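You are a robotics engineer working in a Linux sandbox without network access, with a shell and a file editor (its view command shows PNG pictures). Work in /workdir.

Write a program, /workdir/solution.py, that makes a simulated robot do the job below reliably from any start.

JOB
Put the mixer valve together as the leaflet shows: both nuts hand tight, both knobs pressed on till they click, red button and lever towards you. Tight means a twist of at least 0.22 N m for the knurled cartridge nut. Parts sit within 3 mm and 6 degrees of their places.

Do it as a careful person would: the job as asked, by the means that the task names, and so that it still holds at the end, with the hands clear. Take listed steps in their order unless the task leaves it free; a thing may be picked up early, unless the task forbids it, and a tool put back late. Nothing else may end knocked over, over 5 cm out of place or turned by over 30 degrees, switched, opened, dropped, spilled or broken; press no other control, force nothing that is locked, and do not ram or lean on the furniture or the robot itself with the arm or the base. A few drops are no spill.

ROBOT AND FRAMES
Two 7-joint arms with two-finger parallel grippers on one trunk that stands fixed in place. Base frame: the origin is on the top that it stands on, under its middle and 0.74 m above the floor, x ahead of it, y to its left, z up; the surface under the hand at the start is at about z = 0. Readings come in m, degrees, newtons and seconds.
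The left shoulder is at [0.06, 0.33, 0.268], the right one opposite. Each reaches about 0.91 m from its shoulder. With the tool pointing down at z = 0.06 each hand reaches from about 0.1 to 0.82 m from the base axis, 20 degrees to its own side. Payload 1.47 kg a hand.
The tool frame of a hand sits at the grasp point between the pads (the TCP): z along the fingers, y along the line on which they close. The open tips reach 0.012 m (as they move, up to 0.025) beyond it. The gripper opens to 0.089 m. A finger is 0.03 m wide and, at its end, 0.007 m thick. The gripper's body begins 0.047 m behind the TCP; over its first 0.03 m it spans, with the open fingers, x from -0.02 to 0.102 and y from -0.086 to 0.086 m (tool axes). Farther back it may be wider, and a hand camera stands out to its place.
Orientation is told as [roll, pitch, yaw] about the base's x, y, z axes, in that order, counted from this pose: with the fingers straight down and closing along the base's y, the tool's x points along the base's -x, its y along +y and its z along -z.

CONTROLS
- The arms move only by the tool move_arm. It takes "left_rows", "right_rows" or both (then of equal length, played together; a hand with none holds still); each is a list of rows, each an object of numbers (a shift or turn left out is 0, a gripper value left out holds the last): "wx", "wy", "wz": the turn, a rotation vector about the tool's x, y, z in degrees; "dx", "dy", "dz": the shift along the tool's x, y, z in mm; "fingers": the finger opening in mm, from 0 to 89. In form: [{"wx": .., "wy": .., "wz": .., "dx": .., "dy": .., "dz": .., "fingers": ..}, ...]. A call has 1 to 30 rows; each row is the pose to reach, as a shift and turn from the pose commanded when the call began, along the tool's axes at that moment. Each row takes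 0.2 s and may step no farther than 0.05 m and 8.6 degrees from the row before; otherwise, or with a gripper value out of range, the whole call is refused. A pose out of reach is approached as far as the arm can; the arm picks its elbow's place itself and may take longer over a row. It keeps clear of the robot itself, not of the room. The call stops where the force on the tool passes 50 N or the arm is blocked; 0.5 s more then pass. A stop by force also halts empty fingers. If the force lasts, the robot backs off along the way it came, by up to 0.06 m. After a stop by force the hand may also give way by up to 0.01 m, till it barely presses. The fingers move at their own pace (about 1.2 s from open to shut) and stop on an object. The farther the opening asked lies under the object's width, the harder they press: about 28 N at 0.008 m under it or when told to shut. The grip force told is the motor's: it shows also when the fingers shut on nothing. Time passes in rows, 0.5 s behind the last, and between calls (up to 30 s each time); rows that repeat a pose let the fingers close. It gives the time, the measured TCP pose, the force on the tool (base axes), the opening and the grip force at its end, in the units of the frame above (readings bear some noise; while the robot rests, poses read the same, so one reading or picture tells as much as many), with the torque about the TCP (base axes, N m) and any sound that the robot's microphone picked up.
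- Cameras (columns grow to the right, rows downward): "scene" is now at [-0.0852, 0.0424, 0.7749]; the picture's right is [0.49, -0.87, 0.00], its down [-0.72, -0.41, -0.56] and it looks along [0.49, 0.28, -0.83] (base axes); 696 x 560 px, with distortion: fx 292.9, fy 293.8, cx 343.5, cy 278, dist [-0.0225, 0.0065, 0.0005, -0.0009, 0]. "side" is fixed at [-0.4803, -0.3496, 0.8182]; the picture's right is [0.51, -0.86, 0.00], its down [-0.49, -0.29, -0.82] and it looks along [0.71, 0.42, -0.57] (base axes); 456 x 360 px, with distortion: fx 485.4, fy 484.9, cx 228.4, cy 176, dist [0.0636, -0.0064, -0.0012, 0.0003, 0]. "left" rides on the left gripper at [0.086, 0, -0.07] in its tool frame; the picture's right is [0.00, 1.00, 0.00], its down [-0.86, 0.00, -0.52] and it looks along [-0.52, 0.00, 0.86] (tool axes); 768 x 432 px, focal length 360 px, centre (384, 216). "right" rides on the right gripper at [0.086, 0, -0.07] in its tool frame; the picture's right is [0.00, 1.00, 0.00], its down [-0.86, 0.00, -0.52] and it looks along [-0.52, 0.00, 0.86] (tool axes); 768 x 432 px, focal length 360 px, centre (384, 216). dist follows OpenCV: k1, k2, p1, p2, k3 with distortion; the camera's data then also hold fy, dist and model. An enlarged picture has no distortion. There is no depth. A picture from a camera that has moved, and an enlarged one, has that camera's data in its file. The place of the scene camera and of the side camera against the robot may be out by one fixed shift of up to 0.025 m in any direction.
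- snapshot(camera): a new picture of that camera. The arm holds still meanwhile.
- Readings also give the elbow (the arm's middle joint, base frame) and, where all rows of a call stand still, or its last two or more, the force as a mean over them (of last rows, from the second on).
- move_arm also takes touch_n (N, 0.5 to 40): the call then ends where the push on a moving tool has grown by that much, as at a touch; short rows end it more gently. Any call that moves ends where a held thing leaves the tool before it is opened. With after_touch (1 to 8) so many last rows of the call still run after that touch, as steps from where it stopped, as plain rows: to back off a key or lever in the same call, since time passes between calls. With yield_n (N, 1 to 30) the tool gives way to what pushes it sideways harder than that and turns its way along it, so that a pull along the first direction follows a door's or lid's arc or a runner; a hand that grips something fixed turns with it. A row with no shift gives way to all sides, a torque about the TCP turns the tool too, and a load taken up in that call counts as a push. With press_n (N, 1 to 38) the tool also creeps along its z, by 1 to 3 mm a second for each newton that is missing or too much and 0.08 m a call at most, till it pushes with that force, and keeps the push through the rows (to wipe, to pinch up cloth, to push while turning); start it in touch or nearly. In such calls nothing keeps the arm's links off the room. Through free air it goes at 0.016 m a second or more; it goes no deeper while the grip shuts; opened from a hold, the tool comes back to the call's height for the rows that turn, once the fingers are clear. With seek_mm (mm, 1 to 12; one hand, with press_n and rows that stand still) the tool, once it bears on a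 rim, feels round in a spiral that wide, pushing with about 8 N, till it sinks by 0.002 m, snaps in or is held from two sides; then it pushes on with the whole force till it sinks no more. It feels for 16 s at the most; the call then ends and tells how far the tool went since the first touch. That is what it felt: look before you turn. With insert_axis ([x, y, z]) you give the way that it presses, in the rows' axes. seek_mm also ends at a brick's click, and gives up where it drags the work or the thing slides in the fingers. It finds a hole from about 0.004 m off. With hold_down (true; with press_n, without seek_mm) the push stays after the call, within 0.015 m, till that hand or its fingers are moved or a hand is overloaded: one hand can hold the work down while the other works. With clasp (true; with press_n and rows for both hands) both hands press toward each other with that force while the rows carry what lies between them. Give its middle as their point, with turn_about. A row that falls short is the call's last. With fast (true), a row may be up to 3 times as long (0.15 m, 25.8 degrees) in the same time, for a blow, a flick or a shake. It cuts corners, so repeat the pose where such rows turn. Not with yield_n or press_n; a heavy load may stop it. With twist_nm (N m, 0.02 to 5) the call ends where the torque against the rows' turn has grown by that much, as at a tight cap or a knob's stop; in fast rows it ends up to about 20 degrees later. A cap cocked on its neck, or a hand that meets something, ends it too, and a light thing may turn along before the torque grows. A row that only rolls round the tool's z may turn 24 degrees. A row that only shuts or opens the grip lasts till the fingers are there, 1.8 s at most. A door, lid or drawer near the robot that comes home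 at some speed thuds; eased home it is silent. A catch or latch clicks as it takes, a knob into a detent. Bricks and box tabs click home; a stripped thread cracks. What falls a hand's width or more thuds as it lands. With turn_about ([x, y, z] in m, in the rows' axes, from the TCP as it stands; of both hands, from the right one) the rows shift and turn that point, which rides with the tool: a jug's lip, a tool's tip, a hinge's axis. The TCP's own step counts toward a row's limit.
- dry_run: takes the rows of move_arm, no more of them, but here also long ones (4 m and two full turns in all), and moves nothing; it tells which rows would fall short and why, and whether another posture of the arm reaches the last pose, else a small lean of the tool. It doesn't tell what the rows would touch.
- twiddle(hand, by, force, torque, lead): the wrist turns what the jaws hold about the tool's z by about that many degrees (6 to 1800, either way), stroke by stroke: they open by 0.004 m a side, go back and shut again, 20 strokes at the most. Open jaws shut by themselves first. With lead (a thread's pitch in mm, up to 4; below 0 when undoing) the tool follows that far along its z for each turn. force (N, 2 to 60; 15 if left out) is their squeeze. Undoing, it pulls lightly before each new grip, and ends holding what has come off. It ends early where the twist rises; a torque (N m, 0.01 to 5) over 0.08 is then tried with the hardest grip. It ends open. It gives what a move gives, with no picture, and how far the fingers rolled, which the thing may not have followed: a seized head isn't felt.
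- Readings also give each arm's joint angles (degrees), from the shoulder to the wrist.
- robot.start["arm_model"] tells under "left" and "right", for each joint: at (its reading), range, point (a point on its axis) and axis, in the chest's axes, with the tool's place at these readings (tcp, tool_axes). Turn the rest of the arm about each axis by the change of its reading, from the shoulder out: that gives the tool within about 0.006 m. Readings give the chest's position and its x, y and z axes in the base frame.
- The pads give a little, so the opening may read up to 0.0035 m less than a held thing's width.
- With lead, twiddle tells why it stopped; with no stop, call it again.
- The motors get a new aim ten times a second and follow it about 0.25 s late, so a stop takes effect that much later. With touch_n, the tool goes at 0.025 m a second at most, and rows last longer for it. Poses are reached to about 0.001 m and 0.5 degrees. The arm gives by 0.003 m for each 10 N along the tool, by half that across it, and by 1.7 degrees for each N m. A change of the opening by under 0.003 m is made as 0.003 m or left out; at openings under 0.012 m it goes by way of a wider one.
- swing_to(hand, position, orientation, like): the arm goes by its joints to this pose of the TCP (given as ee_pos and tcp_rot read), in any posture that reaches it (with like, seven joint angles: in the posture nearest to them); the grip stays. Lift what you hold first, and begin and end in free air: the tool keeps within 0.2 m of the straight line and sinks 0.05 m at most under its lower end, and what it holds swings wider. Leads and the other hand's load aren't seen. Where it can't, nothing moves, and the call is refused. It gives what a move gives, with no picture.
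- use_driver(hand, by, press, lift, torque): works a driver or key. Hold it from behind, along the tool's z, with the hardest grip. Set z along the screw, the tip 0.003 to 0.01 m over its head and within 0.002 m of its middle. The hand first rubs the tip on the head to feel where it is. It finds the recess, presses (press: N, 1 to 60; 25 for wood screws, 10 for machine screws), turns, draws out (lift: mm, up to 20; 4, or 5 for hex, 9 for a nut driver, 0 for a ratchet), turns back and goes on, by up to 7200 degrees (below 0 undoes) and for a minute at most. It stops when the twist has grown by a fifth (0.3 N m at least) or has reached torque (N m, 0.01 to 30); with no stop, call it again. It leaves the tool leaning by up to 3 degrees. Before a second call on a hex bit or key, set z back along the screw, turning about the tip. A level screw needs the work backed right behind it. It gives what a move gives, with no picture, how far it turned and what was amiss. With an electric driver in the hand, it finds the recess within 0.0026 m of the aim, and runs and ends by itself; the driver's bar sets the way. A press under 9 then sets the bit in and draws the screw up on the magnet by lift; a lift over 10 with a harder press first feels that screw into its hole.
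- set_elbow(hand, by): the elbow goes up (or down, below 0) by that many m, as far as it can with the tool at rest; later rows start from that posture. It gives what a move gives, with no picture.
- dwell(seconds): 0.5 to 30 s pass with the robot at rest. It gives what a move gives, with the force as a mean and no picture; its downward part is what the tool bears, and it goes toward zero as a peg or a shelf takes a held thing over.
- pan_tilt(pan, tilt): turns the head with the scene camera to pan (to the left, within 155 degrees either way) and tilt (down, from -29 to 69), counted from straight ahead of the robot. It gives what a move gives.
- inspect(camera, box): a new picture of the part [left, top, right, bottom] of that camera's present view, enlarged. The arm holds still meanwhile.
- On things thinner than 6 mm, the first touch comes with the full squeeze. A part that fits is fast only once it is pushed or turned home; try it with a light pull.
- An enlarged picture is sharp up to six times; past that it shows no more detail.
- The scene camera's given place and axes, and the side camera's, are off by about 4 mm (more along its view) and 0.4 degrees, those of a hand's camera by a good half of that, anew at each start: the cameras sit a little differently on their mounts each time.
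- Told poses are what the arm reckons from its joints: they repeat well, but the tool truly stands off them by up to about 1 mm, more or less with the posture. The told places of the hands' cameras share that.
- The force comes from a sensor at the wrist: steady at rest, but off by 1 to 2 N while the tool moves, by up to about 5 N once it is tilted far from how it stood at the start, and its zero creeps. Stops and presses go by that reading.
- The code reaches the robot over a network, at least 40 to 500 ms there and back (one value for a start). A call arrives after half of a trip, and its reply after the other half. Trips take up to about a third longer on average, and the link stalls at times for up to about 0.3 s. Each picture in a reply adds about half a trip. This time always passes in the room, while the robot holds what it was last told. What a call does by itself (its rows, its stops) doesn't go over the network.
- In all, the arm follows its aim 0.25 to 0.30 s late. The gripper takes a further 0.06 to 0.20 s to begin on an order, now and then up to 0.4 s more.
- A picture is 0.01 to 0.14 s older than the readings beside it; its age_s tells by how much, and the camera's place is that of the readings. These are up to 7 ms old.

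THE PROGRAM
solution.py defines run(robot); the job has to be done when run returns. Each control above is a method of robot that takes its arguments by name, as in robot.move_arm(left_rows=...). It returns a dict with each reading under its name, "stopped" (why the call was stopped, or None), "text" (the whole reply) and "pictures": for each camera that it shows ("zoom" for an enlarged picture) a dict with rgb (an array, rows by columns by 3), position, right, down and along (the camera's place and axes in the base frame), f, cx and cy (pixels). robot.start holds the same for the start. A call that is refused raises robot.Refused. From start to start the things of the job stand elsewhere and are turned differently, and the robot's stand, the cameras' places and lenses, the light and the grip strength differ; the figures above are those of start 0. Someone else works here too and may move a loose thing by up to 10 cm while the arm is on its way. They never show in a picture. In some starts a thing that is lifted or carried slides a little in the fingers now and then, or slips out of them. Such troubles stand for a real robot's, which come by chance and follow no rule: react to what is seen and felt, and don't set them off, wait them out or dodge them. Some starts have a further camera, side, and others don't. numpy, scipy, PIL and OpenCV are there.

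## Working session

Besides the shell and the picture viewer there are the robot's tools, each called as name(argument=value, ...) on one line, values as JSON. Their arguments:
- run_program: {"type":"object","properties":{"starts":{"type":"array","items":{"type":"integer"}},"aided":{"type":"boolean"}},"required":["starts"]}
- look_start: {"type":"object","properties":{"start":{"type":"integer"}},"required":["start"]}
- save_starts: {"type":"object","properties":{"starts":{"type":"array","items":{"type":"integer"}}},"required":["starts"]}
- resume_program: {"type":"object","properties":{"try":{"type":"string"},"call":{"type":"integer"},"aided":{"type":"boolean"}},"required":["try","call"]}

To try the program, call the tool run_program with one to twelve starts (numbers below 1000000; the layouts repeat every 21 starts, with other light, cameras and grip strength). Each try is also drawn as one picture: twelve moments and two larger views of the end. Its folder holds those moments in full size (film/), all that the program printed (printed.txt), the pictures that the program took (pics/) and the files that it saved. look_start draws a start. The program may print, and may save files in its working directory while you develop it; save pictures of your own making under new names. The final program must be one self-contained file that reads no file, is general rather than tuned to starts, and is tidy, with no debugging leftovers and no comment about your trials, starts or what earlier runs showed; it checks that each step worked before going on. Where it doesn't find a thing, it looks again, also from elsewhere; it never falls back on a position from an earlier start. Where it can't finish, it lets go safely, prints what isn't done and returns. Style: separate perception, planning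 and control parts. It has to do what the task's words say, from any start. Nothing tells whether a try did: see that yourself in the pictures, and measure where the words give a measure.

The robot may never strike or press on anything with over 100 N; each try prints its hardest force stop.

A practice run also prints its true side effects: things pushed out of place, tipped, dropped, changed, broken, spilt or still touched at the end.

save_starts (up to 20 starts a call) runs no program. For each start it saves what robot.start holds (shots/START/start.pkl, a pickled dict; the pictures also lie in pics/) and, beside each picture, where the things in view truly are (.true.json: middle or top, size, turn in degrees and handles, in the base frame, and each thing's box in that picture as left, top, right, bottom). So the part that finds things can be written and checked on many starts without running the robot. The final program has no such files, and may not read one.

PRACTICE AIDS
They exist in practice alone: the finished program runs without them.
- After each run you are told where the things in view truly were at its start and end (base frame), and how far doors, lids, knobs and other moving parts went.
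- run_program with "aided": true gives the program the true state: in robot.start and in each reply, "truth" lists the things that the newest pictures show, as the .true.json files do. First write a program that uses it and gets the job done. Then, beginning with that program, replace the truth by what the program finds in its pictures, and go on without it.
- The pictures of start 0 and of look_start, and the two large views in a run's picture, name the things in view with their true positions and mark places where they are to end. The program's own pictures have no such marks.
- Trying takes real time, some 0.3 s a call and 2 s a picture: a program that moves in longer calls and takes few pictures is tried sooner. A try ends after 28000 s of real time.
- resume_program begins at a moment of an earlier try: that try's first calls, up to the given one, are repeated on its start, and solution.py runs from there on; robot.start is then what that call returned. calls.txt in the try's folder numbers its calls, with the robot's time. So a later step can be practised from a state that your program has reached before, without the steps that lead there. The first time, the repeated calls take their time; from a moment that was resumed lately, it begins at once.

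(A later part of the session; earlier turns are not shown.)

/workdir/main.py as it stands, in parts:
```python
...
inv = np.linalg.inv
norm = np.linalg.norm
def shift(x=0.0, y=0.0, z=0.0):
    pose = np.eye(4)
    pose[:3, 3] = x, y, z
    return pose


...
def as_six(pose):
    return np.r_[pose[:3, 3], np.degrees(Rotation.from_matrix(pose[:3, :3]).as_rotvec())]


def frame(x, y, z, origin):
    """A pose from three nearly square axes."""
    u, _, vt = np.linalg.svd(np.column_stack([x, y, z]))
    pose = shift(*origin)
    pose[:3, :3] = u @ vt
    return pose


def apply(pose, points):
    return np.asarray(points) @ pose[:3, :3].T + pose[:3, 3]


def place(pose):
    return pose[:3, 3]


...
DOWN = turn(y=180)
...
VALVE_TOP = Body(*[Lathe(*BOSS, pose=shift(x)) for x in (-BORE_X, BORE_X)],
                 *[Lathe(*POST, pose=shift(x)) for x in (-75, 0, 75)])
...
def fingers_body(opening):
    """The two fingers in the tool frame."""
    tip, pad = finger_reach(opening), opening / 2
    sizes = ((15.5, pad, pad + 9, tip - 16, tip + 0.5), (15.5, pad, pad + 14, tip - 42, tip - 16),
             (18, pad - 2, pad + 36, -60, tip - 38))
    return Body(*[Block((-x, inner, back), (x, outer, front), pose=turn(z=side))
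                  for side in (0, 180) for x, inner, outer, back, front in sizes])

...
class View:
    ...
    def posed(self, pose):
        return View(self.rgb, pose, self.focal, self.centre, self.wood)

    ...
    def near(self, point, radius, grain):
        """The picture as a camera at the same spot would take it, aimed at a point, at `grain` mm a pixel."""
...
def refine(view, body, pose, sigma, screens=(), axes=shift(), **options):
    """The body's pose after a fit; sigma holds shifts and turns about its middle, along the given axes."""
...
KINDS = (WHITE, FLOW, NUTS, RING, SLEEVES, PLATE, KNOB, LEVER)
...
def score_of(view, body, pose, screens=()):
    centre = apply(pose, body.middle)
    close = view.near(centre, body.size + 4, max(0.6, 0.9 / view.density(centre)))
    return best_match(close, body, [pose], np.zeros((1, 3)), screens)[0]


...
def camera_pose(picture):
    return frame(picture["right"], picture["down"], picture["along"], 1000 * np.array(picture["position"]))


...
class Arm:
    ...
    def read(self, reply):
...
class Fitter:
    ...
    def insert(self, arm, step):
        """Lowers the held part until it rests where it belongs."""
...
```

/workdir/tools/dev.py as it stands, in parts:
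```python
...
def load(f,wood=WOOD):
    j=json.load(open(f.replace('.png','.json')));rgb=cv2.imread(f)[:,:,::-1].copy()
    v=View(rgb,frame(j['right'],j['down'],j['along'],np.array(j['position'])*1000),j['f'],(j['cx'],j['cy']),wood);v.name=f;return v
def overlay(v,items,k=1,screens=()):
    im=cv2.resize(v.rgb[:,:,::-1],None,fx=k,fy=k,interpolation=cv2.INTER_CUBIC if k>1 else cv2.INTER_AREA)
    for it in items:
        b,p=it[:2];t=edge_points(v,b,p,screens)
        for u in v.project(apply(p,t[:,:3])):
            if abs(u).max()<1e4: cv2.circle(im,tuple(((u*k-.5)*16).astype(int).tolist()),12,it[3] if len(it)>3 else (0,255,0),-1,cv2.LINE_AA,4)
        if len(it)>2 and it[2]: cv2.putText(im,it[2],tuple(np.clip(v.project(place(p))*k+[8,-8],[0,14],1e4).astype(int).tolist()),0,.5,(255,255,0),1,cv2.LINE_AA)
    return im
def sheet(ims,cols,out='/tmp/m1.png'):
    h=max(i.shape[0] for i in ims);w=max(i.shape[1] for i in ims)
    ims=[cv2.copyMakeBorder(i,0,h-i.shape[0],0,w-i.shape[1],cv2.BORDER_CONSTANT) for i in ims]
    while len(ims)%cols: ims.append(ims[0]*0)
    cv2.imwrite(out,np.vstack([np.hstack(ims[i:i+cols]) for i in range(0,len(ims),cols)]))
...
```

```bash
cd /workdir; cat tools/wrap.py tools/dev.py tools/lg.py tools/build.py tools/mont.py; ls runs; ls runs/014* | head -30
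```

```text
"""Dev wrapper: runs main.py with logging."""
import sys,time,pickle,traceback,os,types
import numpy as np
def run(robot):
    M=types.ModuleType('mainmod');sys.modules['mainmod']=M
    exec(compile(SOURCE,'main.py','exec'),M.__dict__)
    np.set_printoptions(precision=2,suppress=True,linewidth=250)
    log=open('log.txt','w');rec=[];state={'t':0,'n':0}
    def L(*a): print('%6.1f #%d'%(state['t'],state['n']),*a,file=log,flush=True)
    M.L=L
    def f(x): return np.round(np.asarray(x,float),1).tolist()
    class R:
        Refused=robot.Refused;start=robot.start
        def __getattr__(s,name):
            def call(**kw):
                state['n']+=1
                try: r=getattr(robot,name)(**kw)
                except robot.Refused as e: L('REFUSED',name,e);raise
                state['t']=r.get('time',state['t'])
                if 'truth' in r and r['truth']: state['truth']=r['truth']
                h=kw.get('hand') or ('left' if 'left_rows' in kw else 'right' if 'right_rows' in kw else None)
                if h and h+'_ee_pos' in r:
                    ex=[l for l in r['text'].split('\n') if l and 'joints allow' not in l and not l.startswith(('left_','right_','chest','head pan','time','stopped'))]
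                    o={k:v for k,v in kw.items() if k not in('hand','left_rows','right_rows','position','orientation','like')}
                    rows=kw.get(h+'_rows')
                    L('  ',name[:5],h[0],(len(rows),{k:round(v,1) for k,v in rows[-1].items() if abs(v)>.05 or k=='fingers'}) if rows else '',o or '','->',f(np.array(r[h+'_ee_pos'])*1000),r[h+'_tcp_rot'],'q',np.round(r[h+'_joint angles']).astype(int).tolist(),
                      ('dq %.0f'%abs(np.array(r[h+'_joint angles'])-kw['like']).max()) if 'like' in kw else '','F',r[h+'_contact_force'],'Mz',r[h+'_moment'][2],'w',round(r[h+'_width']*1000,1),(r['stopped'] or '')[:110],ex or '')
                if name in('inspect','snapshot'): state['told']=M.camera_pose(list(r['pictures'].values())[0])
                return r
            return call
    orig=M.Arm.look
    def look(s,*a):
        v=orig(s,*a);v.n=state['n'];v.tool=s.pose;v.hand=s.hand;v.told=state['told'];return v
    M.Arm.look=look
    def six(p): return f(M.as_six(p))
    def P(p): return '%s %.2f %s y%.1f t%.1f'%(p.kind.name,p.score,f(M.place(p.pose)),M.yaw_of(p.pose),M.tilt_of(p.pose))
    def hook(owner,name,after=None,before=None):
        o=getattr(owner,name,None)
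        if o is None: return
        def w(*a,**k):
            if before: before(*a,**k)
            t=time.process_time()
            try: r=o(*a,**k)
            except Exception as e:
                if not getattr(e,'seen',0):
                    e.seen=1;L('EXC in',name,repr(e));print('%.0f'%state['t'],name,repr(e)[:110])
                raise
            dt=time.process_time()-t
            if after: after(r,dt,*a,**k)
            return r
        setattr(owner,name,w)
    def keep(tag,view,**kw): rec.append(dict(tag=tag,n=getattr(view,'n',state['n']),camera=view.pose,tcp=getattr(view,'tool',None),hand=getattr(view,'hand',None),told=getattr(view,'told',None),wood=view.wood,**kw))
    hook(M,'find_valve',lambda r,dt,*a:L('valve',round(r[0],2),six(r[1]) if r[1] is not None else None,'wood',a[0].wood))
    hook(M,'find_leaflet',lambda r,dt,*a:L('leaflet',round(r[0],2),six(r[1])))
    hook(M,'find_wall',lambda r,dt,*a:L('wall',six(M.inv(a[1])@r)))
    hook(M,'find_valve_closely',lambda r,dt,*a:L('valve closely',round(r[0],2),six(r[1]),'wood',a[0].wood))
    def fm(r,dt,views,valve):
        L('mount error',M.as_six(r[0]),'valve',M.as_six(r[1]),[round(M.score_of(v.posed(v.pose@r[0]),M.VALVE_TOP,r[1]),2) for v in views])
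        for v in views: keep('cal',v,error=r[0],valve=r[1])
    hook(M,'fit_mount',fm)
    NOM=M.frame([0,1,0],[-.856,0,-.517],[-.517,0,.856],[86,0,-70])
    hook(M.Lookout,'calibrate',lambda r,dt,s,arm:L('mount vs nominal',arm.hand,M.as_six(M.inv(NOM)@arm.mount)))
    hook(M,'align_to_valve',lambda r,dt,*a:L('scene shift',f(r.eye-a[0].eye)))
    def ob(r,dt,s,view,*a,**k):
        L('observe %.1fs'%dt,' | '.join(P(p) for p in s.world.loose));keep('observe',view,parts=[(p.kind.name,p.pose,p.score) for p in s.world.loose],valve=s.world.valve,leaflet=s.world.leaflet,wall=s.world.wall,angles=[x.angles for x in s.arms],openings=[x.opening for x in s.arms],wanted=[k.name for k in s.wanted],mounted=[(p.kind.name,p.pose) for p in s.world.mounted],window=a)
    hook(M.Lookout,'observe',ob)
    def rf(r,dt,view,part,*a): L('refind',P(r),'was',P(part));keep('refind',view,kind=r.kind.name,pose=r.pose,start=part.pose,score=r.score)
    hook(M,'refind',rf)
    def ih(r,dt,view,part,tool,opening):
        a,b=M.inv(tool)@part.pose,M.inv(tool)@r.pose
        L('in hand %.1fs'%dt,r.kind.name,round(r.score,2),'change',M.place(b)-M.place(a),M.as_six(b@M.inv(a))[3:],'hold',M.place(b));keep('hand',view,kind=r.kind.name,pose=r.pose,start=part.pose,tool=tool,opening=opening,score=r.score)
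    hook(M,'find_in_hand',ih)
    def os_(r,dt,view,kind,seat,screens):
        L('on seat',kind.name,round(r.score,2),M.as_six(M.inv(seat)@r.pose));keep('seat',view,kind=kind.name,pose=r.pose,start=seat,score=r.score)
    hook(M,'find_on_seat',os_)
    def ap(tag): return lambda r,dt,*a,**k:L(tag,'%.1fs'%dt,(r.arm.hand,round(float(r.cost),2),'direct' if r.direct else 'INDIRECT',f(M.place(r.low)),'lean %.0f'%(180-M.tilt_of(r.low)),np.round(r.low_angles).astype(int).tolist()) if r else None)
    hook(M,'plan_grasp',ap('plan_grasp'));hook(M,'plan_set_down',ap('plan_set_down'));hook(M,'plan_search_view',ap('plan_search'))
    hook(M,'plan_travel',lambda r,dt,*a:(dt>1 or r is None) and L('plan_travel %.1fs'%dt,r and [len(x) for x in r]))
    hook(M.Fitter,'carry_out',before=lambda s,step:L('=== STEP',step.name))
    hook(M.Fitter,'insert',lambda r,dt,s,arm,step:L('inserted: foot %.1f over rest'%(arm.held().pose[2,3]-step.rest),'off',M.place(M.inv(step.seat(arm.valve))@arm.held().pose)[:2]))
    for o,n in ((M.Fitter,'fit'),(M.Fitter,'set_down'),(M.Lookout,'travel'),(M.Fitter,'withdraw')): hook(o,n)
    t0=time.time()
    try:
        EXTRA(M,L) if EXTRA else None
        M.run(R())
    except Exception:
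        L(traceback.format_exc());print(traceback.format_exc()[-500:])
    finally:
        pickle.dump(rec,open('rec.pkl','wb'));print('t',state['t'],'real %.0f cpu %.0f'%(time.time()-t0,time.process_time()))
import sys,json,glob,pickle,time,os
sys.path.insert(0,'/workdir')
src=''.join(open(f).read()+'\n' for f in sorted(glob.glob('/workdir/src/[a-z]_*.py'))).rstrip()+'\n'
if not os.path.exists('/workdir/main.py') or open('/workdir/main.py').read()!=src: open('/workdir/main.py','w').write(src)
import main as M
from main import *
np.set_printoptions(precision=2,suppress=True,linewidth=220)
WOOD=np.array([.27,.42,4.95])
def load(f,wood=WOOD):
    j=json.load(open(f.replace('.png','.json')));rgb=cv2.imread(f)[:,:,::-1].copy()
    v=View(rgb,frame(j['right'],j['down'],j['along'],np.array(j['position'])*1000),j['f'],(j['cx'],j['cy']),wood);v.name=f;return v
def overlay(v,items,k=1,screens=()):
    im=cv2.resize(v.rgb[:,:,::-1],None,fx=k,fy=k,interpolation=cv2.INTER_CUBIC if k>1 else cv2.INTER_AREA)
    for it in items:
        b,p=it[:2];t=edge_points(v,b,p,screens)
        for u in v.project(apply(p,t[:,:3])):
            if abs(u).max()<1e4: cv2.circle(im,tuple(((u*k-.5)*16).astype(int).tolist()),12,it[3] if len(it)>3 else (0,255,0),-1,cv2.LINE_AA,4)
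        if len(it)>2 and it[2]: cv2.putText(im,it[2],tuple(np.clip(v.project(place(p))*k+[8,-8],[0,14],1e4).astype(int).tolist()),0,.5,(255,255,0),1,cv2.LINE_AA)
    return im
def sheet(ims,cols,out='/tmp/m1.png'):
    h=max(i.shape[0] for i in ims);w=max(i.shape[1] for i in ims)
    ims=[cv2.copyMakeBorder(i,0,h-i.shape[0],0,w-i.shape[1],cv2.BORDER_CONSTANT) for i in ims]
    while len(ims)%cols: ims.append(ims[0]*0)
    cv2.imwrite(out,np.vstack([np.hstack(ims[i:i+cols]) for i in range(0,len(ims),cols)]))
def truth(n):
    T={}
    for f in glob.glob(f'/workdir/shots/{n%21}/pics/*.true.json'):
        for t in json.load(open(f))['things']: T[(t['name'],tuple(t['centre']))]=t
    return list(T.values())
import sys,re
# lg.py RUN [from to] [-m]   compact log; -m shows moves
a=[x for x in sys.argv[1:] if x[0]!='-'];mv='-m' in sys.argv;ob='-o' in sys.argv
import glob
f=glob.glob('/workdir/runs/'+a[0]+'/log.txt')[0];lo,hi=(float(a[1]),float(a[2])) if len(a)>1 else (0,1e9)
for l in open(f):
    try: t=float(l[:6])
    except: print(l.rstrip());continue
    if not lo<=t<=hi: continue
    l=re.sub(r'\["(left|right) joints allow[^"]*"\]','',l.rstrip());l=re.sub(r' +',' ',l).replace(', ',',').replace('np.float64','')
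    l=re.sub(r'stopped in row (\d+) \((left|right) hand\): the force on the tool changed[^\[]*',r'TOUCH@\1 ',l).replace("'","").replace('touch_n','t')
    ismove=re.search(r'#\d+ (move_|swing|twidd|dwell)',l)
    if ismove and not mv and 'twidd' not in l and 'stopped' not in l and 'heard' not in l: continue
    if ' observe ' in l and not ob: continue
    print(l[:330 if ' observe ' not in l else 700])
import sys;sys.path.insert(0,'/workdir/tools')
import dev
extra=open(sys.argv[1]).read() if len(sys.argv)>1 else 'EXTRA=None\n'
open('/workdir/solution.py','w').write('SOURCE='+repr(dev.src)+'\n'+extra+open('/workdir/tools/wrap.py').read())
import sys
from PIL import Image, ImageDraw
def mont(files,out,cols=2,scale=1.0):
    ims=[Image.open(f).convert('RGB') for f in files]
    ims=[i.resize((int(i.width*scale),int(i.height*scale)),Image.LANCZOS) for i in ims]
    w=max(i.width for i in ims);h=max(i.height for i in ims)
    rows=(len(ims)+cols-1)//cols
    W=Image.new('RGB',(w*cols,h*rows))
    d=ImageDraw.Draw(W)
    for k,i in enumerate(ims):
        W.paste(i,((k%cols)*w,(k//cols)*h)); d.text(((k%cols)*w+3,(k//cols)*h+3),files[k].split('/')[-1],fill=(0,255,255))
    W.save(out)
if __name__=='__main__':
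    mont(sys.argv[4:],sys.argv[1],int(sys.argv[2]),float(sys.argv[3]))
002_start0
003_start0
004_start0
005_start0
006_start0
007_start0
008_start0
009_start0
010_start0
011_start0
012_start0
013_start1
013_start11
013_start17
013_start6
014_start0
014_start10
014_start2
014_start4
runs/014_start0:
calls.txt
film
film.png
log.txt
pics
printed.txt
rec.pkl
solution.py

runs/014_start10:
calls.txt
film
film.png
log.txt
pics
printed.txt
rec.pkl
solution.py

runs/014_start2:
calls.txt
film
film.png
log.txt
pics
printed.txt
rec.pkl
solution.py
```

```bash
cd /workdir; python3 tools/lg.py 014_start0 | cut -c1-220 | head -120
```

```text
 0.0 #9 valve 0.67 [418.0,158.0,0.0,-0.0,-0.0,-134.5] wood [0.23 0.4 4.91]
 0.0 #9 leaflet 0.75 [597.4,-45.4,0.0,-0.0,-0.0,-126.5]
 0.0 #9 wall [1.7,403.9,0.0,0.0,0.0,1.0]
 6.9 #12 valve closely 0.5 [394.6,139.8,0.0,-0.0,-0.0,-135.3] wood [0.22 0.38 5.04]
 13.4 #17 mount error [ 0.66 -0.39 -1.39 0.12 0.11 -0.21] valve [ 395.78 140.46 0. -0. -0. -135.07] [0.74,0.72,0.48]
 13.4 #17 mount vs nominal left [ 0.42 0.96 0.24 0.13 0.11 -0.23]
 18.1 #20 valve closely 0.63 [396.1,140.0,0.0,-0.0,-0.0,-135.4] wood [0.21 0.37 5.03]
 24.7 #25 mount error [ 0.49 0.43 -3.69 -0.13 0.24 -0.13] valve [ 395.9 141.03 0. -0. -0. -134.85] [0.75,0.73,0.64]
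 24.7 #25 mount vs nominal right [-0.51 -0.01 -4.31 -0.05 0.2 -0.16]
 29.8 #36 scene shift [-11.7,-15.4,-18.1]
 29.8 #36 leaflet 0.8 [565.7,-50.0,0.0,-0.0,-0.0,-126.4]
 29.8 #36 === STEP white cartridge into the hot bore
 29.8 #36 plan_search 0.1s (right,(-0.43),direct,[360.1,189.6,240.0],lean 0,[60,25,0,81,0,73,45])
 35.1 #38 plan_search 0.1s (left,(-0.51),direct,[660.1,329.8,240.0],lean 0,[0,26,0,81,0,73,45])
 46.0 #43 plan_search 0.1s (left,(-0.29),direct,[168.7,-75.7,260.0],lean 0,[75,-11,0,123,0,68,135])
 52.6 #47 plan_grasp 0.1s (left,(16.45),direct,[177.2,-84.6,54.0],lean 0,[74,10,0,137,0,33,59])
 58.0 #51 refind white cartridge 0.68 [177.1,-85.2,-0.7] y0.0 t0.0 was white cartridge 0.61 [177.0,-85.2,0.0] y0.0 t0.0
 58.0 #51 plan_grasp 0.1s (left,(14.94),direct,[177.1,-85.2,53.3],lean 0,[74,11,0,137,0,33,59])
 69.9 #57 in hand 0.0s white cartridge 0.74 change [-1.26 0.24 1.55] [ 0.03 0.93 -0. ] hold [-1.28 0.24 55.99]
 77.5 #62 in hand 0.0s white cartridge 0.74 change [-0.08 0.02 0.05] [-0.01 -0.12 0. ] hold [-1.36 0.26 56.04]
 100.0 #66 move_ l (3,{}) {press_n: 8,seek_mm: 3} -> [423.9,170.9,101.7] [2.7,0.9,-133.6] q [22,-3,2,145,0,36,70] F [-0.2,-0.6,0.9] Mz 0.02 w 18.1 stopped in row 3 (left hand): it sank and bears again,or is held from two
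 101.2 #67 inserted: foot -2.3 over rest off [1.08 1.19]
 104.0 #70 on seat white cartridge 0.81 [ 0.41 0.7 -1.33 0.01 -0.27 -0. ]
 104.0 #70 === STEP blue cartridge into the cold bore
 104.0 #70 plan_grasp 0.1s (left,(18.0),direct,[704.2,397.6,54.0],lean 0,[-6,46,0,79,0,55,69])
 107.5 #74 refind blue cartridge 0.77 [704.7,397.7,-0.8] y0.0 t0.0 was blue cartridge 0.72 [705.0,397.8,0.0] y0.0 t0.0
 107.5 #74 plan_grasp 0.1s (left,(15.51),direct,[704.7,397.7,53.2],lean 0,[-6,46,0,79,0,55,69])
 119.6 #80 in hand 0.0s blue cartridge 0.72 change [-1.37 0.12 1.22] [0.28 1.03 0. ] hold [-1.35 0.12 54.91]
 127.1 #85 in hand 0.0s blue cartridge 0.71 change [-0. -0.01 0.14] [ 0.01 0.2 -0. ] hold [-1.35 0.11 55.05]
 136.0 #89 move_ l (3,{}) {press_n: 8,seek_mm: 3} -> [366.4,110.9,100.6] [-0.2,-1.0,-149.9] q [33,-5,2,146,2,40,64] F [0.0,0.0,0.9] Mz 0.01 w 18.1 stopped in row 3 (left hand): it sank and bears again,or is held from two
 136.8 #90 inserted: foot -2.4 over rest off [ 1.9 -0.35]
 139.8 #93 on seat blue cartridge 0.71 [ 0.44 -0.03 -0.22 -0.15 -0.48 -0. ]
 139.8 #93 === STEP nut on the hot side
 139.8 #93 plan_grasp 0.1s (left,(13.1),direct,[545.4,305.6,29.8],lean 0,[3,22,0,125,0,33,63])
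 142.7 #97 refind cartridge nut 0.92 [544.5,306.5,0.5] y0.0 t0.0 was cartridge nut 0.91 [545.2,305.6,0.0] y0.0 t0.0
 142.7 #97 plan_grasp 0.1s (left,(11.24),direct,[544.5,306.5,30.3],lean 0,[3,22,0,125,0,33,63])
 154.4 #103 in hand 0.0s cartridge nut 0.83 change [-0.15 0.23 0.36] [0.07 0.17 0. ] hold [-0.38 0.23 29.67]
 160.4 #106 inserted: foot 0.2 over rest off [-0.32 0.12]
 206.8 #109 twidd l {by: 720,force: 25,torque: 0.35,lead: 1.5} -> [425.2,170.8,96.8] [-0.8,0.0,89.5] q [18,-1,6,143,0,38,-67] F [0.3,-0.2,0.0] Mz 0.01 w 54.0 [fingers rolled: 720.0,strokes: 5]
 247.1 #110 twidd l {by: 720,force: 25,torque: 0.35,lead: 1.5} -> [425.6,170.9,95.3] [-0.7,-0.1,80.0] q [15,-1,8,143,0,38,-76] F [0.3,-0.1,-0.3] Mz 0.0 w 53.6 the twist at the wrist rose to the torque asked for [fingers 
 249.9 #113 on seat cartridge nut 0.85 [ 0.02 -0.06 0.4 -0.09 0.52 -0. ]
 249.9 #113 === STEP nut on the cold side
 249.9 #113 plan_grasp 0.2s (left,(45.63),direct,[132.8,19.4,29.8],lean 0,[77,-2,0,160,0,23,-148])
 253.5 #117 refind cartridge nut 0.94 [132.4,18.8,0.0] y0.0 t0.0 was cartridge nut 0.90 [133.6,18.2,0.0] y0.0 t0.0
 253.5 #117 plan_grasp 0.2s (left,(43.5),direct,[132.4,18.8,29.9],lean 0,[77,-2,0,160,0,23,-148])
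 266.3 #123 in hand 0.0s cartridge nut 0.78 change [-2.04 0.2 0.43] [ 0.14 -0.72 -0. ] hold [-0.89 0.2 29.71]
 272.2 #126 inserted: foot 0.1 over rest off [-0.15 -0.41]
 327.4 #129 twidd l {by: 720,force: 25,torque: 0.35,lead: 1.5} -> [365.7,110.8,96.5] [-1.0,-0.1,60.4] q [28,-6,8,148,1,37,-85] F [0.3,-0.3,-0.3] Mz 0.02 w 53.6 [fingers rolled: 720.0,strokes: 5]
 367.7 #130 twidd l {by: 720,force: 25,torque: 0.35,lead: 1.5} -> [365.3,112.0,94.7] [-0.7,0.9,80.3] q [25,-5,11,148,2,36,-66] F [0.3,-0.4,0.0] Mz 0.01 w 53.3 the twist at the wrist rose to the torque asked for [fingers 
 370.6 #133 on seat cartridge nut 0.82 [-0.1 0.09 -0.32 -0.09 0.78 -0. ]
 370.6 #133 === STEP stop ring on the white cartridge
 370.6 #133 plan_grasp 0.1s (left,(17.34),direct,[605.4,390.0,26.7],lean 0,[-6,31,0,110,0,39,-66])
 373.4 #137 refind stop ring 0.99 [606.5,390.7,0.6] y0.0 t0.0 was stop ring 0.98 [605.8,389.8,0.0] y0.0 t0.0
 373.4 #137 plan_grasp 0.1s (left,(15.13),direct,[606.5,390.7,27.3],lean 0,[-6,31,0,109,0,39,-66])
 384.6 #142 EXC in fit Setback(the fingers missed the stop ring)
 384.6 #142 plan_grasp 0.1s (left,(15.17),direct,[606.5,390.7,27.3],lean 0,[-6,31,0,109,0,39,-66])
 386.4 #146 refind stop ring 0.05 [601.0,393.1,0.6] y0.0 t0.0 was stop ring 0.99 [606.5,390.7,0.6] y0.0 t0.0
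 386.4 #146 plan_grasp 0.1s (left,(17.01),direct,[506.1,396.9,26.7],lean 0,[-9,17,0,133,0,30,-84])
 389.8 #150 refind stop ring 0.99 [506.6,396.5,0.6] y0.0 t0.0 was stop ring 0.98 [506.7,396.7,0.0] y0.0 t0.0
 389.8 #150 plan_grasp 0.1s (left,(15.01),direct,[506.6,396.5,27.3],lean 0,[-8,17,0,133,0,30,-83])
 401.7 #156 in hand 0.0s stop ring 0.88 change [-1.06 0.23 0.97] [ 0.1 -0.71 -0. ] hold [-2.06 0.23 27.86]
 407.9 #159 inserted: foot -0.6 over rest off [-0.42 0.07]
 410.5 #162 on seat stop ring 0.97 [ 0.14 0.53 0.06 0.07 0.16 -0. ]
 410.5 #162 === STEP sleeve on the hot side
 410.5 #162 plan_grasp 0.1s (left,(17.23),direct,[486.1,101.9,50.6],lean 0,[28,19,0,125,0,36,-47])
 413.2 #166 refind sleeve 0.83 [483.6,100.2,0.9] y0.0 t0.0 was sleeve 0.82 [486.1,101.9,0.0] y0.0 t0.0
 413.2 #166 plan_grasp 0.1s (left,(15.7),direct,[483.6,100.2,51.5],lean 0,[28,18,0,126,0,36,-47])
 425.6 #173 in hand 0.2s sleeve 0.7 change [-1.19 -0.07 3.03] [ 0.29 0.23 -0. ] hold [-1.29 -0.07 54.93]
 434.2 #176 inserted: foot -2.0 over rest off [-0.36 -0.41]
 437.0 #179 on seat sleeve 0.94 [ 0.48 0.76 0.72 -0.15 0.33 -0. ]
 437.0 #179 === STEP sleeve on the cold side
 437.0 #179 plan_grasp 0.1s (left,(12.97),direct,[238.6,-104.4,50.6],lean 0,[68,17,0,128,0,35,-67])
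 440.3 #183 refind sleeve 0.82 [239.8,-107.6,0.5] y0.0 t0.0 was sleeve 0.83 [240.6,-107.4,0.0] y0.0 t0.0
 440.3 #183 plan_grasp 0.1s (left,(11.02),direct,[239.8,-107.6,51.2],lean 0,[68,17,0,128,0,35,-67])
 452.1 #188 swing l -> [359.7,78.9,182.2] [-0.3,1.0,57.9] q [37,-12,2,138,2,54,-84] dq 3 F [-0.2,-0.4,0.0] Mz 0.0 w 9.2 stopped (left hand): the held thing left the tool; the commanded pose is now the measured one
 452.1 #188 EXC in travel Slipped(array([359.7,78.9,182.2]))
 452.1 #188 plan_search 0.1s (left,(-0.58),direct,[465.7,221.2,260.0],lean 0,[15,-11,0,123,0,68,135])
 457.3 #190 plan_search 0.1s (left,(-0.43),direct,[465.8,438.6,260.0],lean 0,[-15,-11,0,123,0,68,135])
 460.8 #192 plan_search 0.1s (left,(-0.32),direct,[168.6,-75.8,260.0],lean 0,[75,-11,0,123,0,68,45])
 466.4 #195 plan_grasp 0.1s (left,(92.49),INDIRECT,[352.6,444.0,25.2],lean 15,[-17,3,0,151,-17,37,-28])
 473.7 #200 refind face plate 0.86 [355.5,443.0,0.3] y-26.4 t0.6 was face plate 0.86 [355.4,443.1,0.2] y-26.4 t0.6
 473.7 #200 plan_grasp 0.0s (left,(76.47),INDIRECT,[355.3,443.0,23.4],lean 1,[-21,-2,0,161,0,20,-48])
 485.4 #205 in hand 0.3s face plate 0.67 change [-0.3 0.24 0.36] [ 0.07 -0.29 -0.27] hold [-0.32 0.24 23.88]
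 485.4 #205 plan_set_down 0.1s (left,(12.52),direct,[571.9,375.1,23.9],lean 1,[-5,26,0,119,-1,34,41])
 497.7 #210 plan_search 0.1s (left,(-0.69),direct,[480.0,329.8,260.0],lean 0,[0,-11,0,123,0,68,-45])
 500.4 #212 plan_grasp 0.1s (left,(20.1),direct,[203.2,605.6,50.6],lean 0,[-63,-9,0,161,0,27,-48])
 505.1 #216 refind sleeve 0.14 [208.8,608.5,0.2] y0.0 t0.0 was sleeve 0.50 [203.2,605.6,0.0] y0.0 t0.0
 505.1 #216 plan_search 0.1s (left,(-0.5),direct,[465.8,438.5,260.0],lean 0,[-15,-11,0,123,0,68,-45])
 508.8 #218 plan_search 0.1s (left,(-0.25),direct,[639.7,485.2,240.0],lean 0,[-15,26,0,81,0,73,135])
 514.4 #220 plan_search 0.1s (right,(-0.29),direct,[168.6,75.6,260.0],lean 0,[75,-11,0,123,0,68,-45])
 525.9 #225 plan_search 0.1s (right,(-0.21),direct,[119.5,-107.8,300.0],lean 0,[75,-51,0,145,0,86,45])
 529.7 #236 scene shift [-11.9,-15.4,-17.6]
 529.7 #236 leaflet 0.78 [565.7,-50.0,0.0,-0.0,-0.0,-126.4]
 529.7 #236 plan_search 0.1s (right,(-0.25),direct,[119.5,-107.8,300.0],lean 0,[75,-51,0,145,0,86,45])
 529.7 #245 scene shift [-11.7,-15.4,-18.0]
 529.7 #245 leaflet 0.78 [565.7,-50.0,0.0,-0.0,-0.0,-126.4]
 529.7 #245 plan_search 0.2s (right,(-0.25),direct,[119.5,-107.8,300.0],lean 0,[75,-51,0,145,0,86,45])
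 537.6 #247 plan_search 0.2s (right,(-0.25),direct,[119.5,-107.8,300.0],lean 0,[75,-51,0,145,0,86,45])
 537.6 #256 scene shift [-11.7,-15.5,-17.9]
 537.6 #256 leaflet 0.75 [564.7,-49.0,0.0,-0.0,-0.0,-126.4]
 537.6 #256 plan_search 0.2s (right,(-0.25),direct,[119.5,-107.8,300.0],lean 0,[75,-51,0,145,0,86,45])
 537.6 #265 scene shift [-11.8,-15.5,-17.7]
 537.6 #265 leaflet 0.75 [566.6,-47.1,0.0,-0.0,-0.0,-127.2]
 537.6 #265 plan_search 0.2s (right,(-0.25),direct,[119.5,-107.8,300.0],lean 0,[75,-51,0,145,0,86,45])
 537.6 #274 scene shift [-11.6,-15.4,-18.0]
 537.6 #274 leaflet 0.75 [566.6,-47.1,0.0,-0.0,-0.0,-127.2]
 537.6 #274 plan_search 0.2s (right,(-0.25),direct,[119.5,-107.8,300.0],lean 0,[75,-51,0,145,0,86,45])
 537.6 #283 scene shift [-11.7,-15.4,-17.9]
 537.6 #283 leaflet 0.75 [566.6,-47.1,0.0,-0.0,-0.0,-127.2]
 537.6 #283 plan_search 0.2s (right,(-0.25),direct,[119.5,-107.8,300.0],lean 0,[75,-51,0,145,0,86,45])
 537.6 #292 scene shift [-11.8,-15.4,-17.8]
 537.6 #292 leaflet 0.75 [564.7,-49.0,0.0,-0.0,-0.0,-126.4]
 537.6 #292 plan_search 0.2s (right,(-0.25),direct,[119.5,-107.8,300.0],lean 0,[75,-51,0,145,0,86,45])
 537.6 #301 scene shift [-11.7,-15.4,-17.9]
 537.6 #301 leaflet 0.75 [566.6,-47.1,0.0,-0.0,-0.0,-127.2]
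 537.6 #301 plan_search 0.2s (right,(-0.25),direct,[119.5,-107.8,300.0],lean 0,[75,-51,0,145,0,86,45])
 537.6 #310 scene shift [-11.7,-15.4,-18.0]
 537.6 #310 leaflet 0.75 [564.7,-49.0,0.0,-0.0,-0.0,-126.4]
 537.6 #310 plan_search 0.2s (right,(-0.25),direct,[119.5,-107.8,300.0],lean 0,[75,-51,0,145,0,86,45])
 537.6 #319 scene shift [-11.9,-15.4,-17.7]
```

View /workdir/start0/pics/000_scene.png

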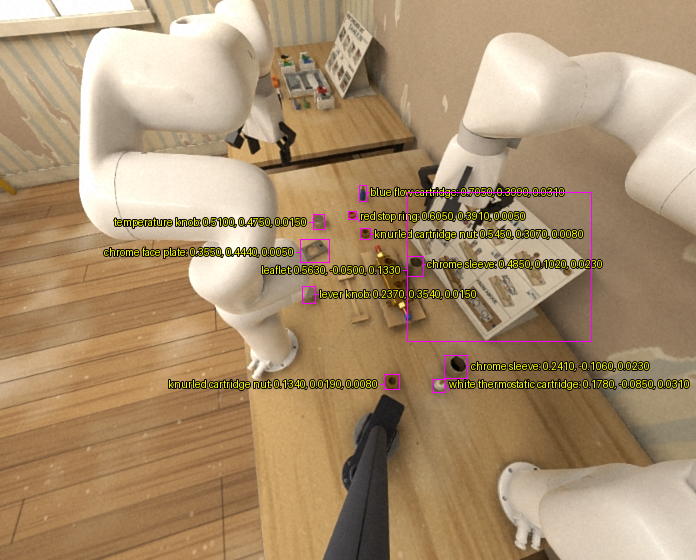

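```bash
cd /workdir; cat > /tmp/a1.py <<'E'
import sys;sys.path.insert(0,'/workdir/tools')
from dev import *
rec=pickle.load(open('runs/014_start0/rec.pkl','rb'))
NOM=frame([0,1,0],[-.856,0,-.517],[-.517,0,.856],[86,0,-70])
for r in rec:
    if r.get('told') is not None and r['tag'] in('cal','hand','seat','refind'):
        print(r['tag'],r['n'],r['hand'],r.get('kind'),as_six(inv(r['tcp']@NOM)@r['told']))
E
python3 /tmp/a1.py; ls runs/014_start0/pics | head -20;  python3 tools/lg.py 014_start0 440 458 -m | cut -c1-250
```

```text
cal 13 left None [ 1.42 -0.72  0.56 -0.11  0.03 -0.08]
cal 15 left None [-0.59 -1.31  0.38 -0.13  0.04 -0.03]
cal 17 left None [-0.69  1.3   1.48  0.07 -0.01 -0.  ]
cal 21 right None [-1.27 -0.42 -0.19  0.03  0.01 -0.02]
cal 23 right None [-0.13  1.42  0.91 -0.07 -0.03 -0.01]
cal 25 right None [ 1.58  0.41  0.18 -0.01  0.12  0.06]
refind 51 left white cartridge [-0.77 -1.35  0.06 -0.04  0.16 -0.06]
hand 57 left white cartridge [ 0.97 -0.82  0.32 -0.05 -0.   -0.07]
hand 62 left white cartridge [ 1.24 -0.91  0.12 -0.04  0.03  0.01]
seat 70 left white cartridge [ 0.82 -1.28  0.42 -0.04 -0.02 -0.02]
refind 74 left blue cartridge [ 1.71 -0.33  0.73 -0.03 -0.01 -0.02]
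hand 80 left blue cartridge [ 0.37 -1.33  0.07 -0.06 -0.04 -0.04]
hand 85 left blue cartridge [ 0.73 -1.37  0.02 -0.04 -0.06 -0.02]
seat 93 left blue cartridge [ 0.86 -1.37 -0.34 -0.12  0.04 -0.05]
refind 97 left cartridge nut [1.94 0.46 0.51 0.31 0.18 0.12]
hand 103 left cartridge nut [ 1.29 -0.27  1.06  0.02 -0.05 -0.03]
seat 113 left cartridge nut [-1.63 -0.09  1.19  0.04  0.12  0.07]
refind 117 left cartridge nut [ 0.92  0.88  1.7  -0.01  0.27 -0.43]
hand 123 left cartridge nut [-1.    0.64  1.32  0.07 -0.01  0.04]
seat 133 left cartridge nut [-1.59  0.42  1.47  0.03  0.12 -0.01]
refind 137 left stop ring [-0.37 -1.5  -0.14 -0.01  0.18  0.05]
refind 146 left stop ring [-1.61 -0.92  0.56 -0.04  0.09 -0.02]
refind 150 left stop ring [-1.81 -0.28  0.71 -0.03  0.1  -0.02]
hand 156 left stop ring [-1.7   0.1   0.99 -0.02  0.07  0.01]
seat 162 left stop ring [-1.6  -0.12  0.9  -0.01  0.06 -0.02]
refind 166 left sleeve [-1.45  0.11  0.64  0.24 -0.21 -0.16]
hand 173 left sleeve [-1.53 -0.12  0.97 -0.03  0.05 -0.03]
seat 179 left sleeve [-1.66 -0.15  1.01  0.03  0.15  0.02]
refind 183 left sleeve [-1.25  2.06  1.78  0.28  0.18  0.02]
refind 200 left face plate [-1.15 -1.32 -0.12 -0.06  0.12  0.05]
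hand 205 left face plate [-0.62 -1.15  0.48 -0.07  0.1   0.03]
refind 216 left sleeve [ 0.66 -1.89 -0.31 -0.16 -0.07  0.05]
000_left.json
000_left.png
000_right.json
000_right.png
000_scene.json
000_scene.png
000_side.json
000_side.png
001_zoom.json
001_zoom.png
002_zoom.json
002_zoom.png
003_zoom.json
003_zoom.png
004_zoom.json
004_zoom.png
005_zoom.json
005_zoom.png
006_zoom.json
006_zoom.png
 440.3 #181 swing l -> [237.6,-105.5,141.2] [-0.1,-0.1,45.0] q [68,6,0,125,0,49,-67] dq 0 F [0.2,-0.2,-0.2] Mz 0.0 w 55.1
 440.3 #183 refind sleeve 0.82 [239.8,-107.6,0.5] y0.0 t0.0 was sleeve 0.83 [240.6,-107.4,0.0] y0.0 t0.0
 440.3 #183 plan_grasp 0.1s (left,(11.02),direct,[239.8,-107.6,51.2],lean 0,[68,17,0,128,0,35,-67])
 443.6 #184 move_ l (2,{dy: -3.0,dz: 45.0,wx: -0.1,wy: 0.1}) {t: 4.0} -> [240.2,-106.3,96.2] [0.1,0.1,45.1] q [67,11,0,127,0,42,-67] F [0.1,0.4,0.0] Mz 0.02 w 55.1 
 446.6 #185 move_ l (12,{dx: 1.1,dy: -0.7,dz: 45.0,wx: 0.1,wy: -0.1,wz: 0.1}) {t: 4.0} -> [240.9,-107.3,50.7] [0.1,0.1,45.1] q [67,17,1,128,0,35,-67] F [0.2,0.0,0.0] Mz 0.02 w 55.1 
 448.5 #186 move_ l (1,{fingers: 0.0}) -> [240.9,-107.4,50.8] [0.0,0.1,45.1] q [67,17,1,128,0,35,-67] F [-0.1,0.2,0.4] Mz 0.01 w 42.2 
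 450.5 #187 move_ l (7,{dx: 1.1,dy: 0.6,dz: -90.4,wy: -0.1,wz: 0.1}) -> [239.5,-107.9,141.0] [0.1,0.1,45.1] q [66,7,2,124,0,49,-67] F [0.2,-0.2,-0.3] Mz 0.01 w 42.2 
 452.1 #188 swing l -> [359.7,78.9,182.2] [-0.3,1.0,57.9] q [37,-12,2,138,2,54,-84] dq 3 F [-0.2,-0.4,0.0] Mz 0.0 w 9.2 stopped (left hand): the held thing left the tool; the commanded pose is now the measured one
 452.1 #188 EXC in travel Slipped(array([359.7,78.9,182.2]))
 452.1 #188 plan_search 0.1s (left,(-0.58),direct,[465.7,221.2,260.0],lean 0,[15,-11,0,123,0,68,135])
 457.3 #189 swing l -> [465.3,221.1,259.6] [0.0,-0.1,-60.1] q [12,-11,3,123,1,68,134] dq 4 F [0.0,0.0,-0.2] Mz 0.01 w 0.0
 457.3 #190 plan_search 0.1s (left,(-0.43),direct,[465.8,438.6,260.0],lean 0,[-15,-11,0,123,0,68,135])
```

```bash
cd /workdir; cat > /tmp/a1.py <<'E'
import sys;sys.path.insert(0,'/workdir/tools')
from dev import *
rec=pickle.load(open('runs/014_start0/rec.pkl','rb'))
NOM=frame([0,1,0],[-.856,0,-.517],[-.517,0,.856],[86,0,-70])
for r in rec:
    if r.get('told') is not None and r['tag'] in('cal','hand','seat','refind'):
        print(r['tag'],r['n'],r['hand'],place(r['tcp']),place(r['told'])-place(r['tcp']@NOM))
for n in range(0,20,2):
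    s=pickle.load(open(f'shots/{n}/start.pkl','rb'))
    o=[]
    for h in('left','right'):
        p=shift(*1000*np.array(s[h+'_ee_pos']));p[:3,:3]=Rotation.from_euler('xyz',s[h+'_tcp_rot'],degrees=True).as_matrix();p=p@DOWN
        c=camera_pose(s['pictures'][h]);o+=[as_six(inv(p@NOM)@c),round(s['pictures'][h]['f'])]
    print(n,*o)
E
python3 /tmp/a1.py
```

```text
cal 13 left [388.5 127.8 154.4] [ 1.46  0.04 -0.85]
cal 15 left [418.3 158.  155.2] [ 1.09  0.12 -1.  ]
cal 17 left [447.4 187.2 154.8] [ 1.74  1.   -0.6 ]
cal 21 right [425.4 170.  154.7] [-0.8  -1.09 -0.05]
cal 23 right [396.  140.2 155. ] [-1.09 -1.3  -0.05]
cal 25 right [366.1 110.9 154.9] [-1.55 -0.56  0.05]
refind 51 left [177.1 -84.7 144.1] [ 1.29  0.45 -0.75]
hand 57 left [425.9 171.2 189.9] [ 1.07 -0.29 -0.7 ]
hand 62 left [426.6 172.  190.7] [ 1.37 -0.37 -0.59]
seat 70 left [423.9 170.7 189.4] [ 1.25  0.05 -0.96]
refind 74 left [704.1 398.  144. ] [ 1.62 -0.54 -0.8 ]
hand 80 left [365.3 110.9 188.5] [ 1.14  0.23 -0.75]
hand 85 left [367.8 111.8 190.5] [ 1.36 -0.06 -0.74]
seat 93 left [366.3 110.8 186.2] [ 1.59 -0.07 -0.44]
refind 97 left [545.2 306.6 119.6] [ 1.35 -1.54 -0.2 ]
hand 103 left [425.2 170.4 164.3] [ 1.28 -0.32 -1.05]
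seat 113 left [425.1 171.1 164.4] [ 1.72  0.24 -1.04]
refind 117 left [132.2  19.3 119.6] [ 1.8  -0.52 -1.  ]
hand 123 left [367.2 112.5 164.3] [ 1.48  0.57 -0.8 ]
seat 133 left [365.7 111.7 163.9] [ 1.77  0.81 -1.04]
refind 137 left [605.7 391.5 116.7] [ 1.   -0.99 -0.65]
refind 146 left [606.1 391.4 117. ] [ 1.65  0.37 -0.95]
refind 150 left [506.2 396.6 116.5] [ 1.72  0.59 -0.75]
hand 156 left [425.6 169.  161.4] [ 1.7  0.6 -0.8]
seat 162 left [425.4 169.  162.7] [ 1.6   0.34 -0.84]
refind 166 left [486.2 101.8 140.6] [ 1.29  0.78 -0.5 ]
hand 173 left [425.4 170.2 186.5] [ 1.53  0.4  -0.9 ]
seat 179 left [425.  169.3 187.9] [ 1.66  0.41 -0.95]
refind 183 left [ 237.6 -105.5  141.2] [ 2.78  1.01 -0.45]
refind 200 left [373.8 433.1 112.3] [ 1.42  0.58 -0.86]
hand 205 left [354.7 443.1 113.5] [ 0.94  0.23 -1.  ]
refind 216 left [203.  605.4 140.3] [ 1.89 -0.19 -0.7 ]
0 [-0.25  1.35  1.63  0.01 -0.   -0.02] 360 [-1.   -0.44 -0.62  0.08 -0.04 -0.04] 360
2 [-1.05 -0.62  0.44 -0.09  0.01 -0.12] 360 [ 1.4   0.33 -0.15 -0.05 -0.04 -0.08] 360
4 [-1.   -0.07  0.31  0.01 -0.05 -0.01] 360 [ 0.8  -0.05  0.09 -0.03 -0.07  0.08] 360
6 [-0.62 -0.93  0.37  0.02  0.02 -0.04] 360 [0.88 0.79 0.24 0.   0.05 0.04] 360
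8 [ 1.1   0.32  1.01 -0.02 -0.09  0.02] 360 [-1.12  0.5  -0.05  0.01 -0.07  0.05] 360
10 [-0.1  -0.88  0.29 -0.05 -0.01 -0.05] 360 [ 0.9   1.04  0.98 -0.08  0.01  0.02] 360
12 [ 0.35 -1.08  0.05  0.02 -0.06  0.05] 360 [ 0.8   1.27  0.42  0.05 -0.12  0.05] 360
14 [ 1.1   0.58  1.17 -0.06 -0.07  0.06] 360 [-1.9   0.5  -0.05 -0.05 -0.08  0.04] 360
16 [ 0.83  0.68  0.88 -0.01  0.09  0.  ] 360 [-1.2   0.36 -0.02 -0.05  0.04 -0.01] 360
18 [-0.82 -1.04  0.02  0.01 -0.12  0.06] 360 [ 1.1   0.67  0.05  0.01 -0.07  0.03] 360
```

```bash
cd /workdir; cat > /tmp/a2.py <<'E'
import sys;sys.path.insert(0,'/workdir/tools')
from dev import *
run='runs/014_start0'
rec=pickle.load(open(run+'/rec.pkl','rb'))
fs=sorted(glob.glob(run+'/pics/*.json'))
print(len(fs),[os.path.basename(f) for f in fs[20:50]])
print(open(run+'/calls.txt').read()[:1500])
print(open(fs[30]).read())
E
python3 /tmp/a2.py
```

```text
177 ['029_zoom.json', '033_zoom.json', '034_zoom.json', '035_zoom.json', '036_zoom.json', '037_zoom.json', '038_zoom.json', '039_zoom.json', '040_zoom.json', '041_zoom.json', '044_right.json', '050_left.json', '055_left.json', '059_left.json', '060_zoom.json', '068_zoom.json', '074_zoom.json', '084_zoom.json', '088_left.json', '089_zoom.json', '096_zoom.json', '102_zoom.json', '112_zoom.json', '115_left.json', '116_zoom.json', '124_zoom.json', '137_zoom.json', '140_left.json', '141_zoom.json', '148_zoom.json']
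1 0.4 s inspect
2 0.5 s inspect
3 0.6 s inspect
4 0.7 s inspect
5 0.8 s inspect
6 0.9 s inspect
7 1.0 s inspect
8 1.1 s inspect
9 1.2 s inspect
10 4.3 s swing_to
11 6.9 s swing_to
12 6.9 s snapshot
13 7.2 s inspect
14 10.3 s swing_to
15 10.3 s inspect
16 13.4 s swing_to
17 13.4 s inspect
18 15.9 s swing_to
19 18.1 s swing_to
20 18.2 s snapshot
21 18.4 s inspect
22 21.5 s swing_to
23 21.6 s inspect
24 24.7 s swing_to
25 24.8 s inspect
26 27.9 s swing_to
27 29.8 s swing_to
28 29.9 s inspect
29 30.1 s inspect
30 30.2 s inspect
31 30.4 s inspect
32 30.4 s inspect
33 30.5 s inspect
34 30.6 s inspect
35 30.8 s inspect
36 30.9 s inspect
37 35.1 s swing_to
38 35.2 s snapshot
39 39.3 s swing_to
40 41.2 s swing_to
41 43.6 s swing_to
42 46.0 s swing_to
43 46.1 s snapshot
44 48.9 s swing_to
45 50.8 s swing_to
46 52.6 s swing_to
47 52.6 s snapshot
48 55.7 s move_arm
49 58.0 s swing_to
50 58.1 s snapshot
51 59.2 s inspect
52 61.8 s move_arm
53 64.8 s move_arm
54 66.2 s move_arm
55 68.0 s move_arm
56 69.9 s swing_to
57 70.0 s inspect
58 71.1 s move_arm
59 73.7 s move_arm
60 75.5 s move_arm
61 77.5 s move_arm
62 77.7 s inspect
63 78.7 s move_arm
64 81.3 s move_arm
65 83.1 s move_arm
66 100.0 s move_arm
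67 101.2 s move_arm
68 102.2 s move_arm
69 104.0 s move_arm
70 104.0 s inspect
71 105.2 s move_arm
72 107.5 s swing_to
73 107.6 s snapshot
74 108.4 s inspect
75 111.0 s move_arm
76 114.0 s move_arm
77 115.4 s move_arm
78 117.4 s move_arm
79 119.6 s swing_to
80 119.7 s inspect
81 120.8 s move_a
{"position": [0.4421, 0.211, 0.3099], "right": [0.2596, -0.9657, -0.0011], "down": [-0.8252, -0.2224, 0.5191], "along": [-0.5016, -0.1339, -0.8547], "f": 360.0, "cx": 384.0, "cy": 216.0, "age_s": 0.041}
```

```bash
cd /workdir; cat >> tools/dev.py <<'E'
def recs(run):
    run='/workdir/runs/'+run
    rec=pickle.load(open(run+'/rec.pkl','rb'))
    J=[(f,json.load(open(f))) for f in sorted(glob.glob(run+'/pics/*.json')) if '.true' not in f]
    for r in rec:
        r['view']=None
        if r.get('told') is None: continue
        c=[f for f,j in J if norm(np.array(j['position'])*1000-place(r['told']))<1e-6 and (('zoom' in f)==(r['tag']!='observe')) and ('f' not in r or abs(j['f']-r['f'])<1e-6)]
        if c: r['file']=c[0].replace('.json','.png');r['view']=load(r['file'],r['wood']).posed(r['camera'])
    return rec
E
cat > /tmp/a2.py <<'E'
import sys;sys.path.insert(0,'/workdir/tools')
from dev import *
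rec=recs('014_start0')
NOM=frame([0,1,0],[-.856,0,-.517],[-.517,0,.856],[86,0,-70])
cal=[r for r in rec if r['tag']=='cal' and r['hand']=='left']
valve=cal[0]['valve'];mount=inv(cal[0]['tcp'])@cal[0]['camera']@cal[0]['error']
for r in rec:
    if r['view'] and r['hand']=='left' and r['tag'] in('cal','hand','seat'):
        v=r['view'].posed(r['tcp']@mount)
        scr=[(fingers_body(r.get('opening',50)),r['tcp'])]
        if 'kind' in r: scr.append(([k for k in KINDS if k.name==r['kind']][0].body,r['pose']))
        p=refine(v,VALVE_TOP,valve,(3,3,0,0,0,0),scr,windows=(2,1.2,.7,.5))
        d=place(r['told'])-place(r['tcp']@NOM)
        print(r['tag'],r['n'],r.get('kind'),round(score_of(v,VALVE_TOP,p,scr),2),(place(p)-place(valve))[:2],d,(place(p)-place(valve)+d-[1.45,.2,0])[:2])
E
python3 /tmp/a2.py
```

```text
cal 13 None 0.74 [ 0.05 -0.01] [ 1.46  0.04 -0.85] [ 0.06 -0.17]
cal 15 None 0.72 [-0.05  0.08] [ 1.09  0.12 -1.  ] [-0.4  0. ]
cal 17 None 0.47 [-0.04 -0.1 ] [ 1.74  1.   -0.6 ] [0.25 0.69]
hand 57 white cartridge 0.43 [0.16 0.07] [ 1.07 -0.29 -0.7 ] [-0.22 -0.42]
hand 62 white cartridge 0.41 [0.04 0.36] [ 1.37 -0.37 -0.59] [-0.03 -0.21]
seat 70 white cartridge 0.48 [ 0.24 -0.23] [ 1.25  0.05 -0.96] [ 0.03 -0.38]
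hand 80 blue cartridge 0.28 [0.01 0.04] [ 1.14  0.23 -0.75] [-0.3   0.06]
hand 85 blue cartridge 0.27 [ 0.17 -0.14] [ 1.36 -0.06 -0.74] [ 0.09 -0.4 ]
seat 93 blue cartridge 0.42 [-0.11  0.1 ] [ 1.59 -0.07 -0.44] [ 0.03 -0.17]
hand 103 cartridge nut 0.4 [ 0.37 -0.38] [ 1.28 -0.32 -1.05] [ 0.2 -0.9]
seat 113 cartridge nut 0.28 [-0.08  0.2 ] [ 1.72  0.24 -1.04] [0.19 0.25]
hand 123 cartridge nut 0.17 [-0.11  0.12] [ 1.48  0.57 -0.8 ] [-0.08  0.49]
seat 133 cartridge nut 0.48 [ 0.1  -0.18] [ 1.77  0.81 -1.04] [0.42 0.44]
hand 156 stop ring 0.12 [-0.26 -0.44] [ 1.7  0.6 -0.8] [-0.01 -0.04]
seat 162 stop ring 0.29 [-0.06  0.08] [ 1.6   0.34 -0.84] [0.09 0.22]
hand 173 sleeve 0.2 [-0.16 -0.18] [ 1.53  0.4  -0.9 ] [-0.08  0.02]
seat 179 sleeve 0.2 [0.07 0.17] [ 1.66  0.41 -0.95] [0.27 0.38]
hand 205 face plate 0.04 [0. 0.] [ 0.94  0.23 -1.  ] [-0.51  0.03]
```

```bash
cd /workdir; cat > /tmp/a3.py <<'E'
import sys;sys.path.insert(0,'/workdir/tools')
from dev import *
rec=recs('014_start0')
K={k.name:k for k in KINDS}
ims=[]
for r in rec:
    if r['view'] and r['n'] in [int(a) for a in sys.argv[1:]] and r['tag'] in('refind','hand','seat'):
        b=K[r['kind']].body
        v=r['view'].near(apply(r['pose'],b.middle),b.size+2,(b.size+2)/290)
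        scr=[(fingers_body(r['opening']),r['tcp'])] if r['tag']=='hand' else []
        ims.append(overlay(v,[(b,r['pose'],r['tag'])],1,scr))
sheet(ims,3)
E
python3 /tmp/a3.py 51 57 70 74 80 93
```

```text
(no output)
```

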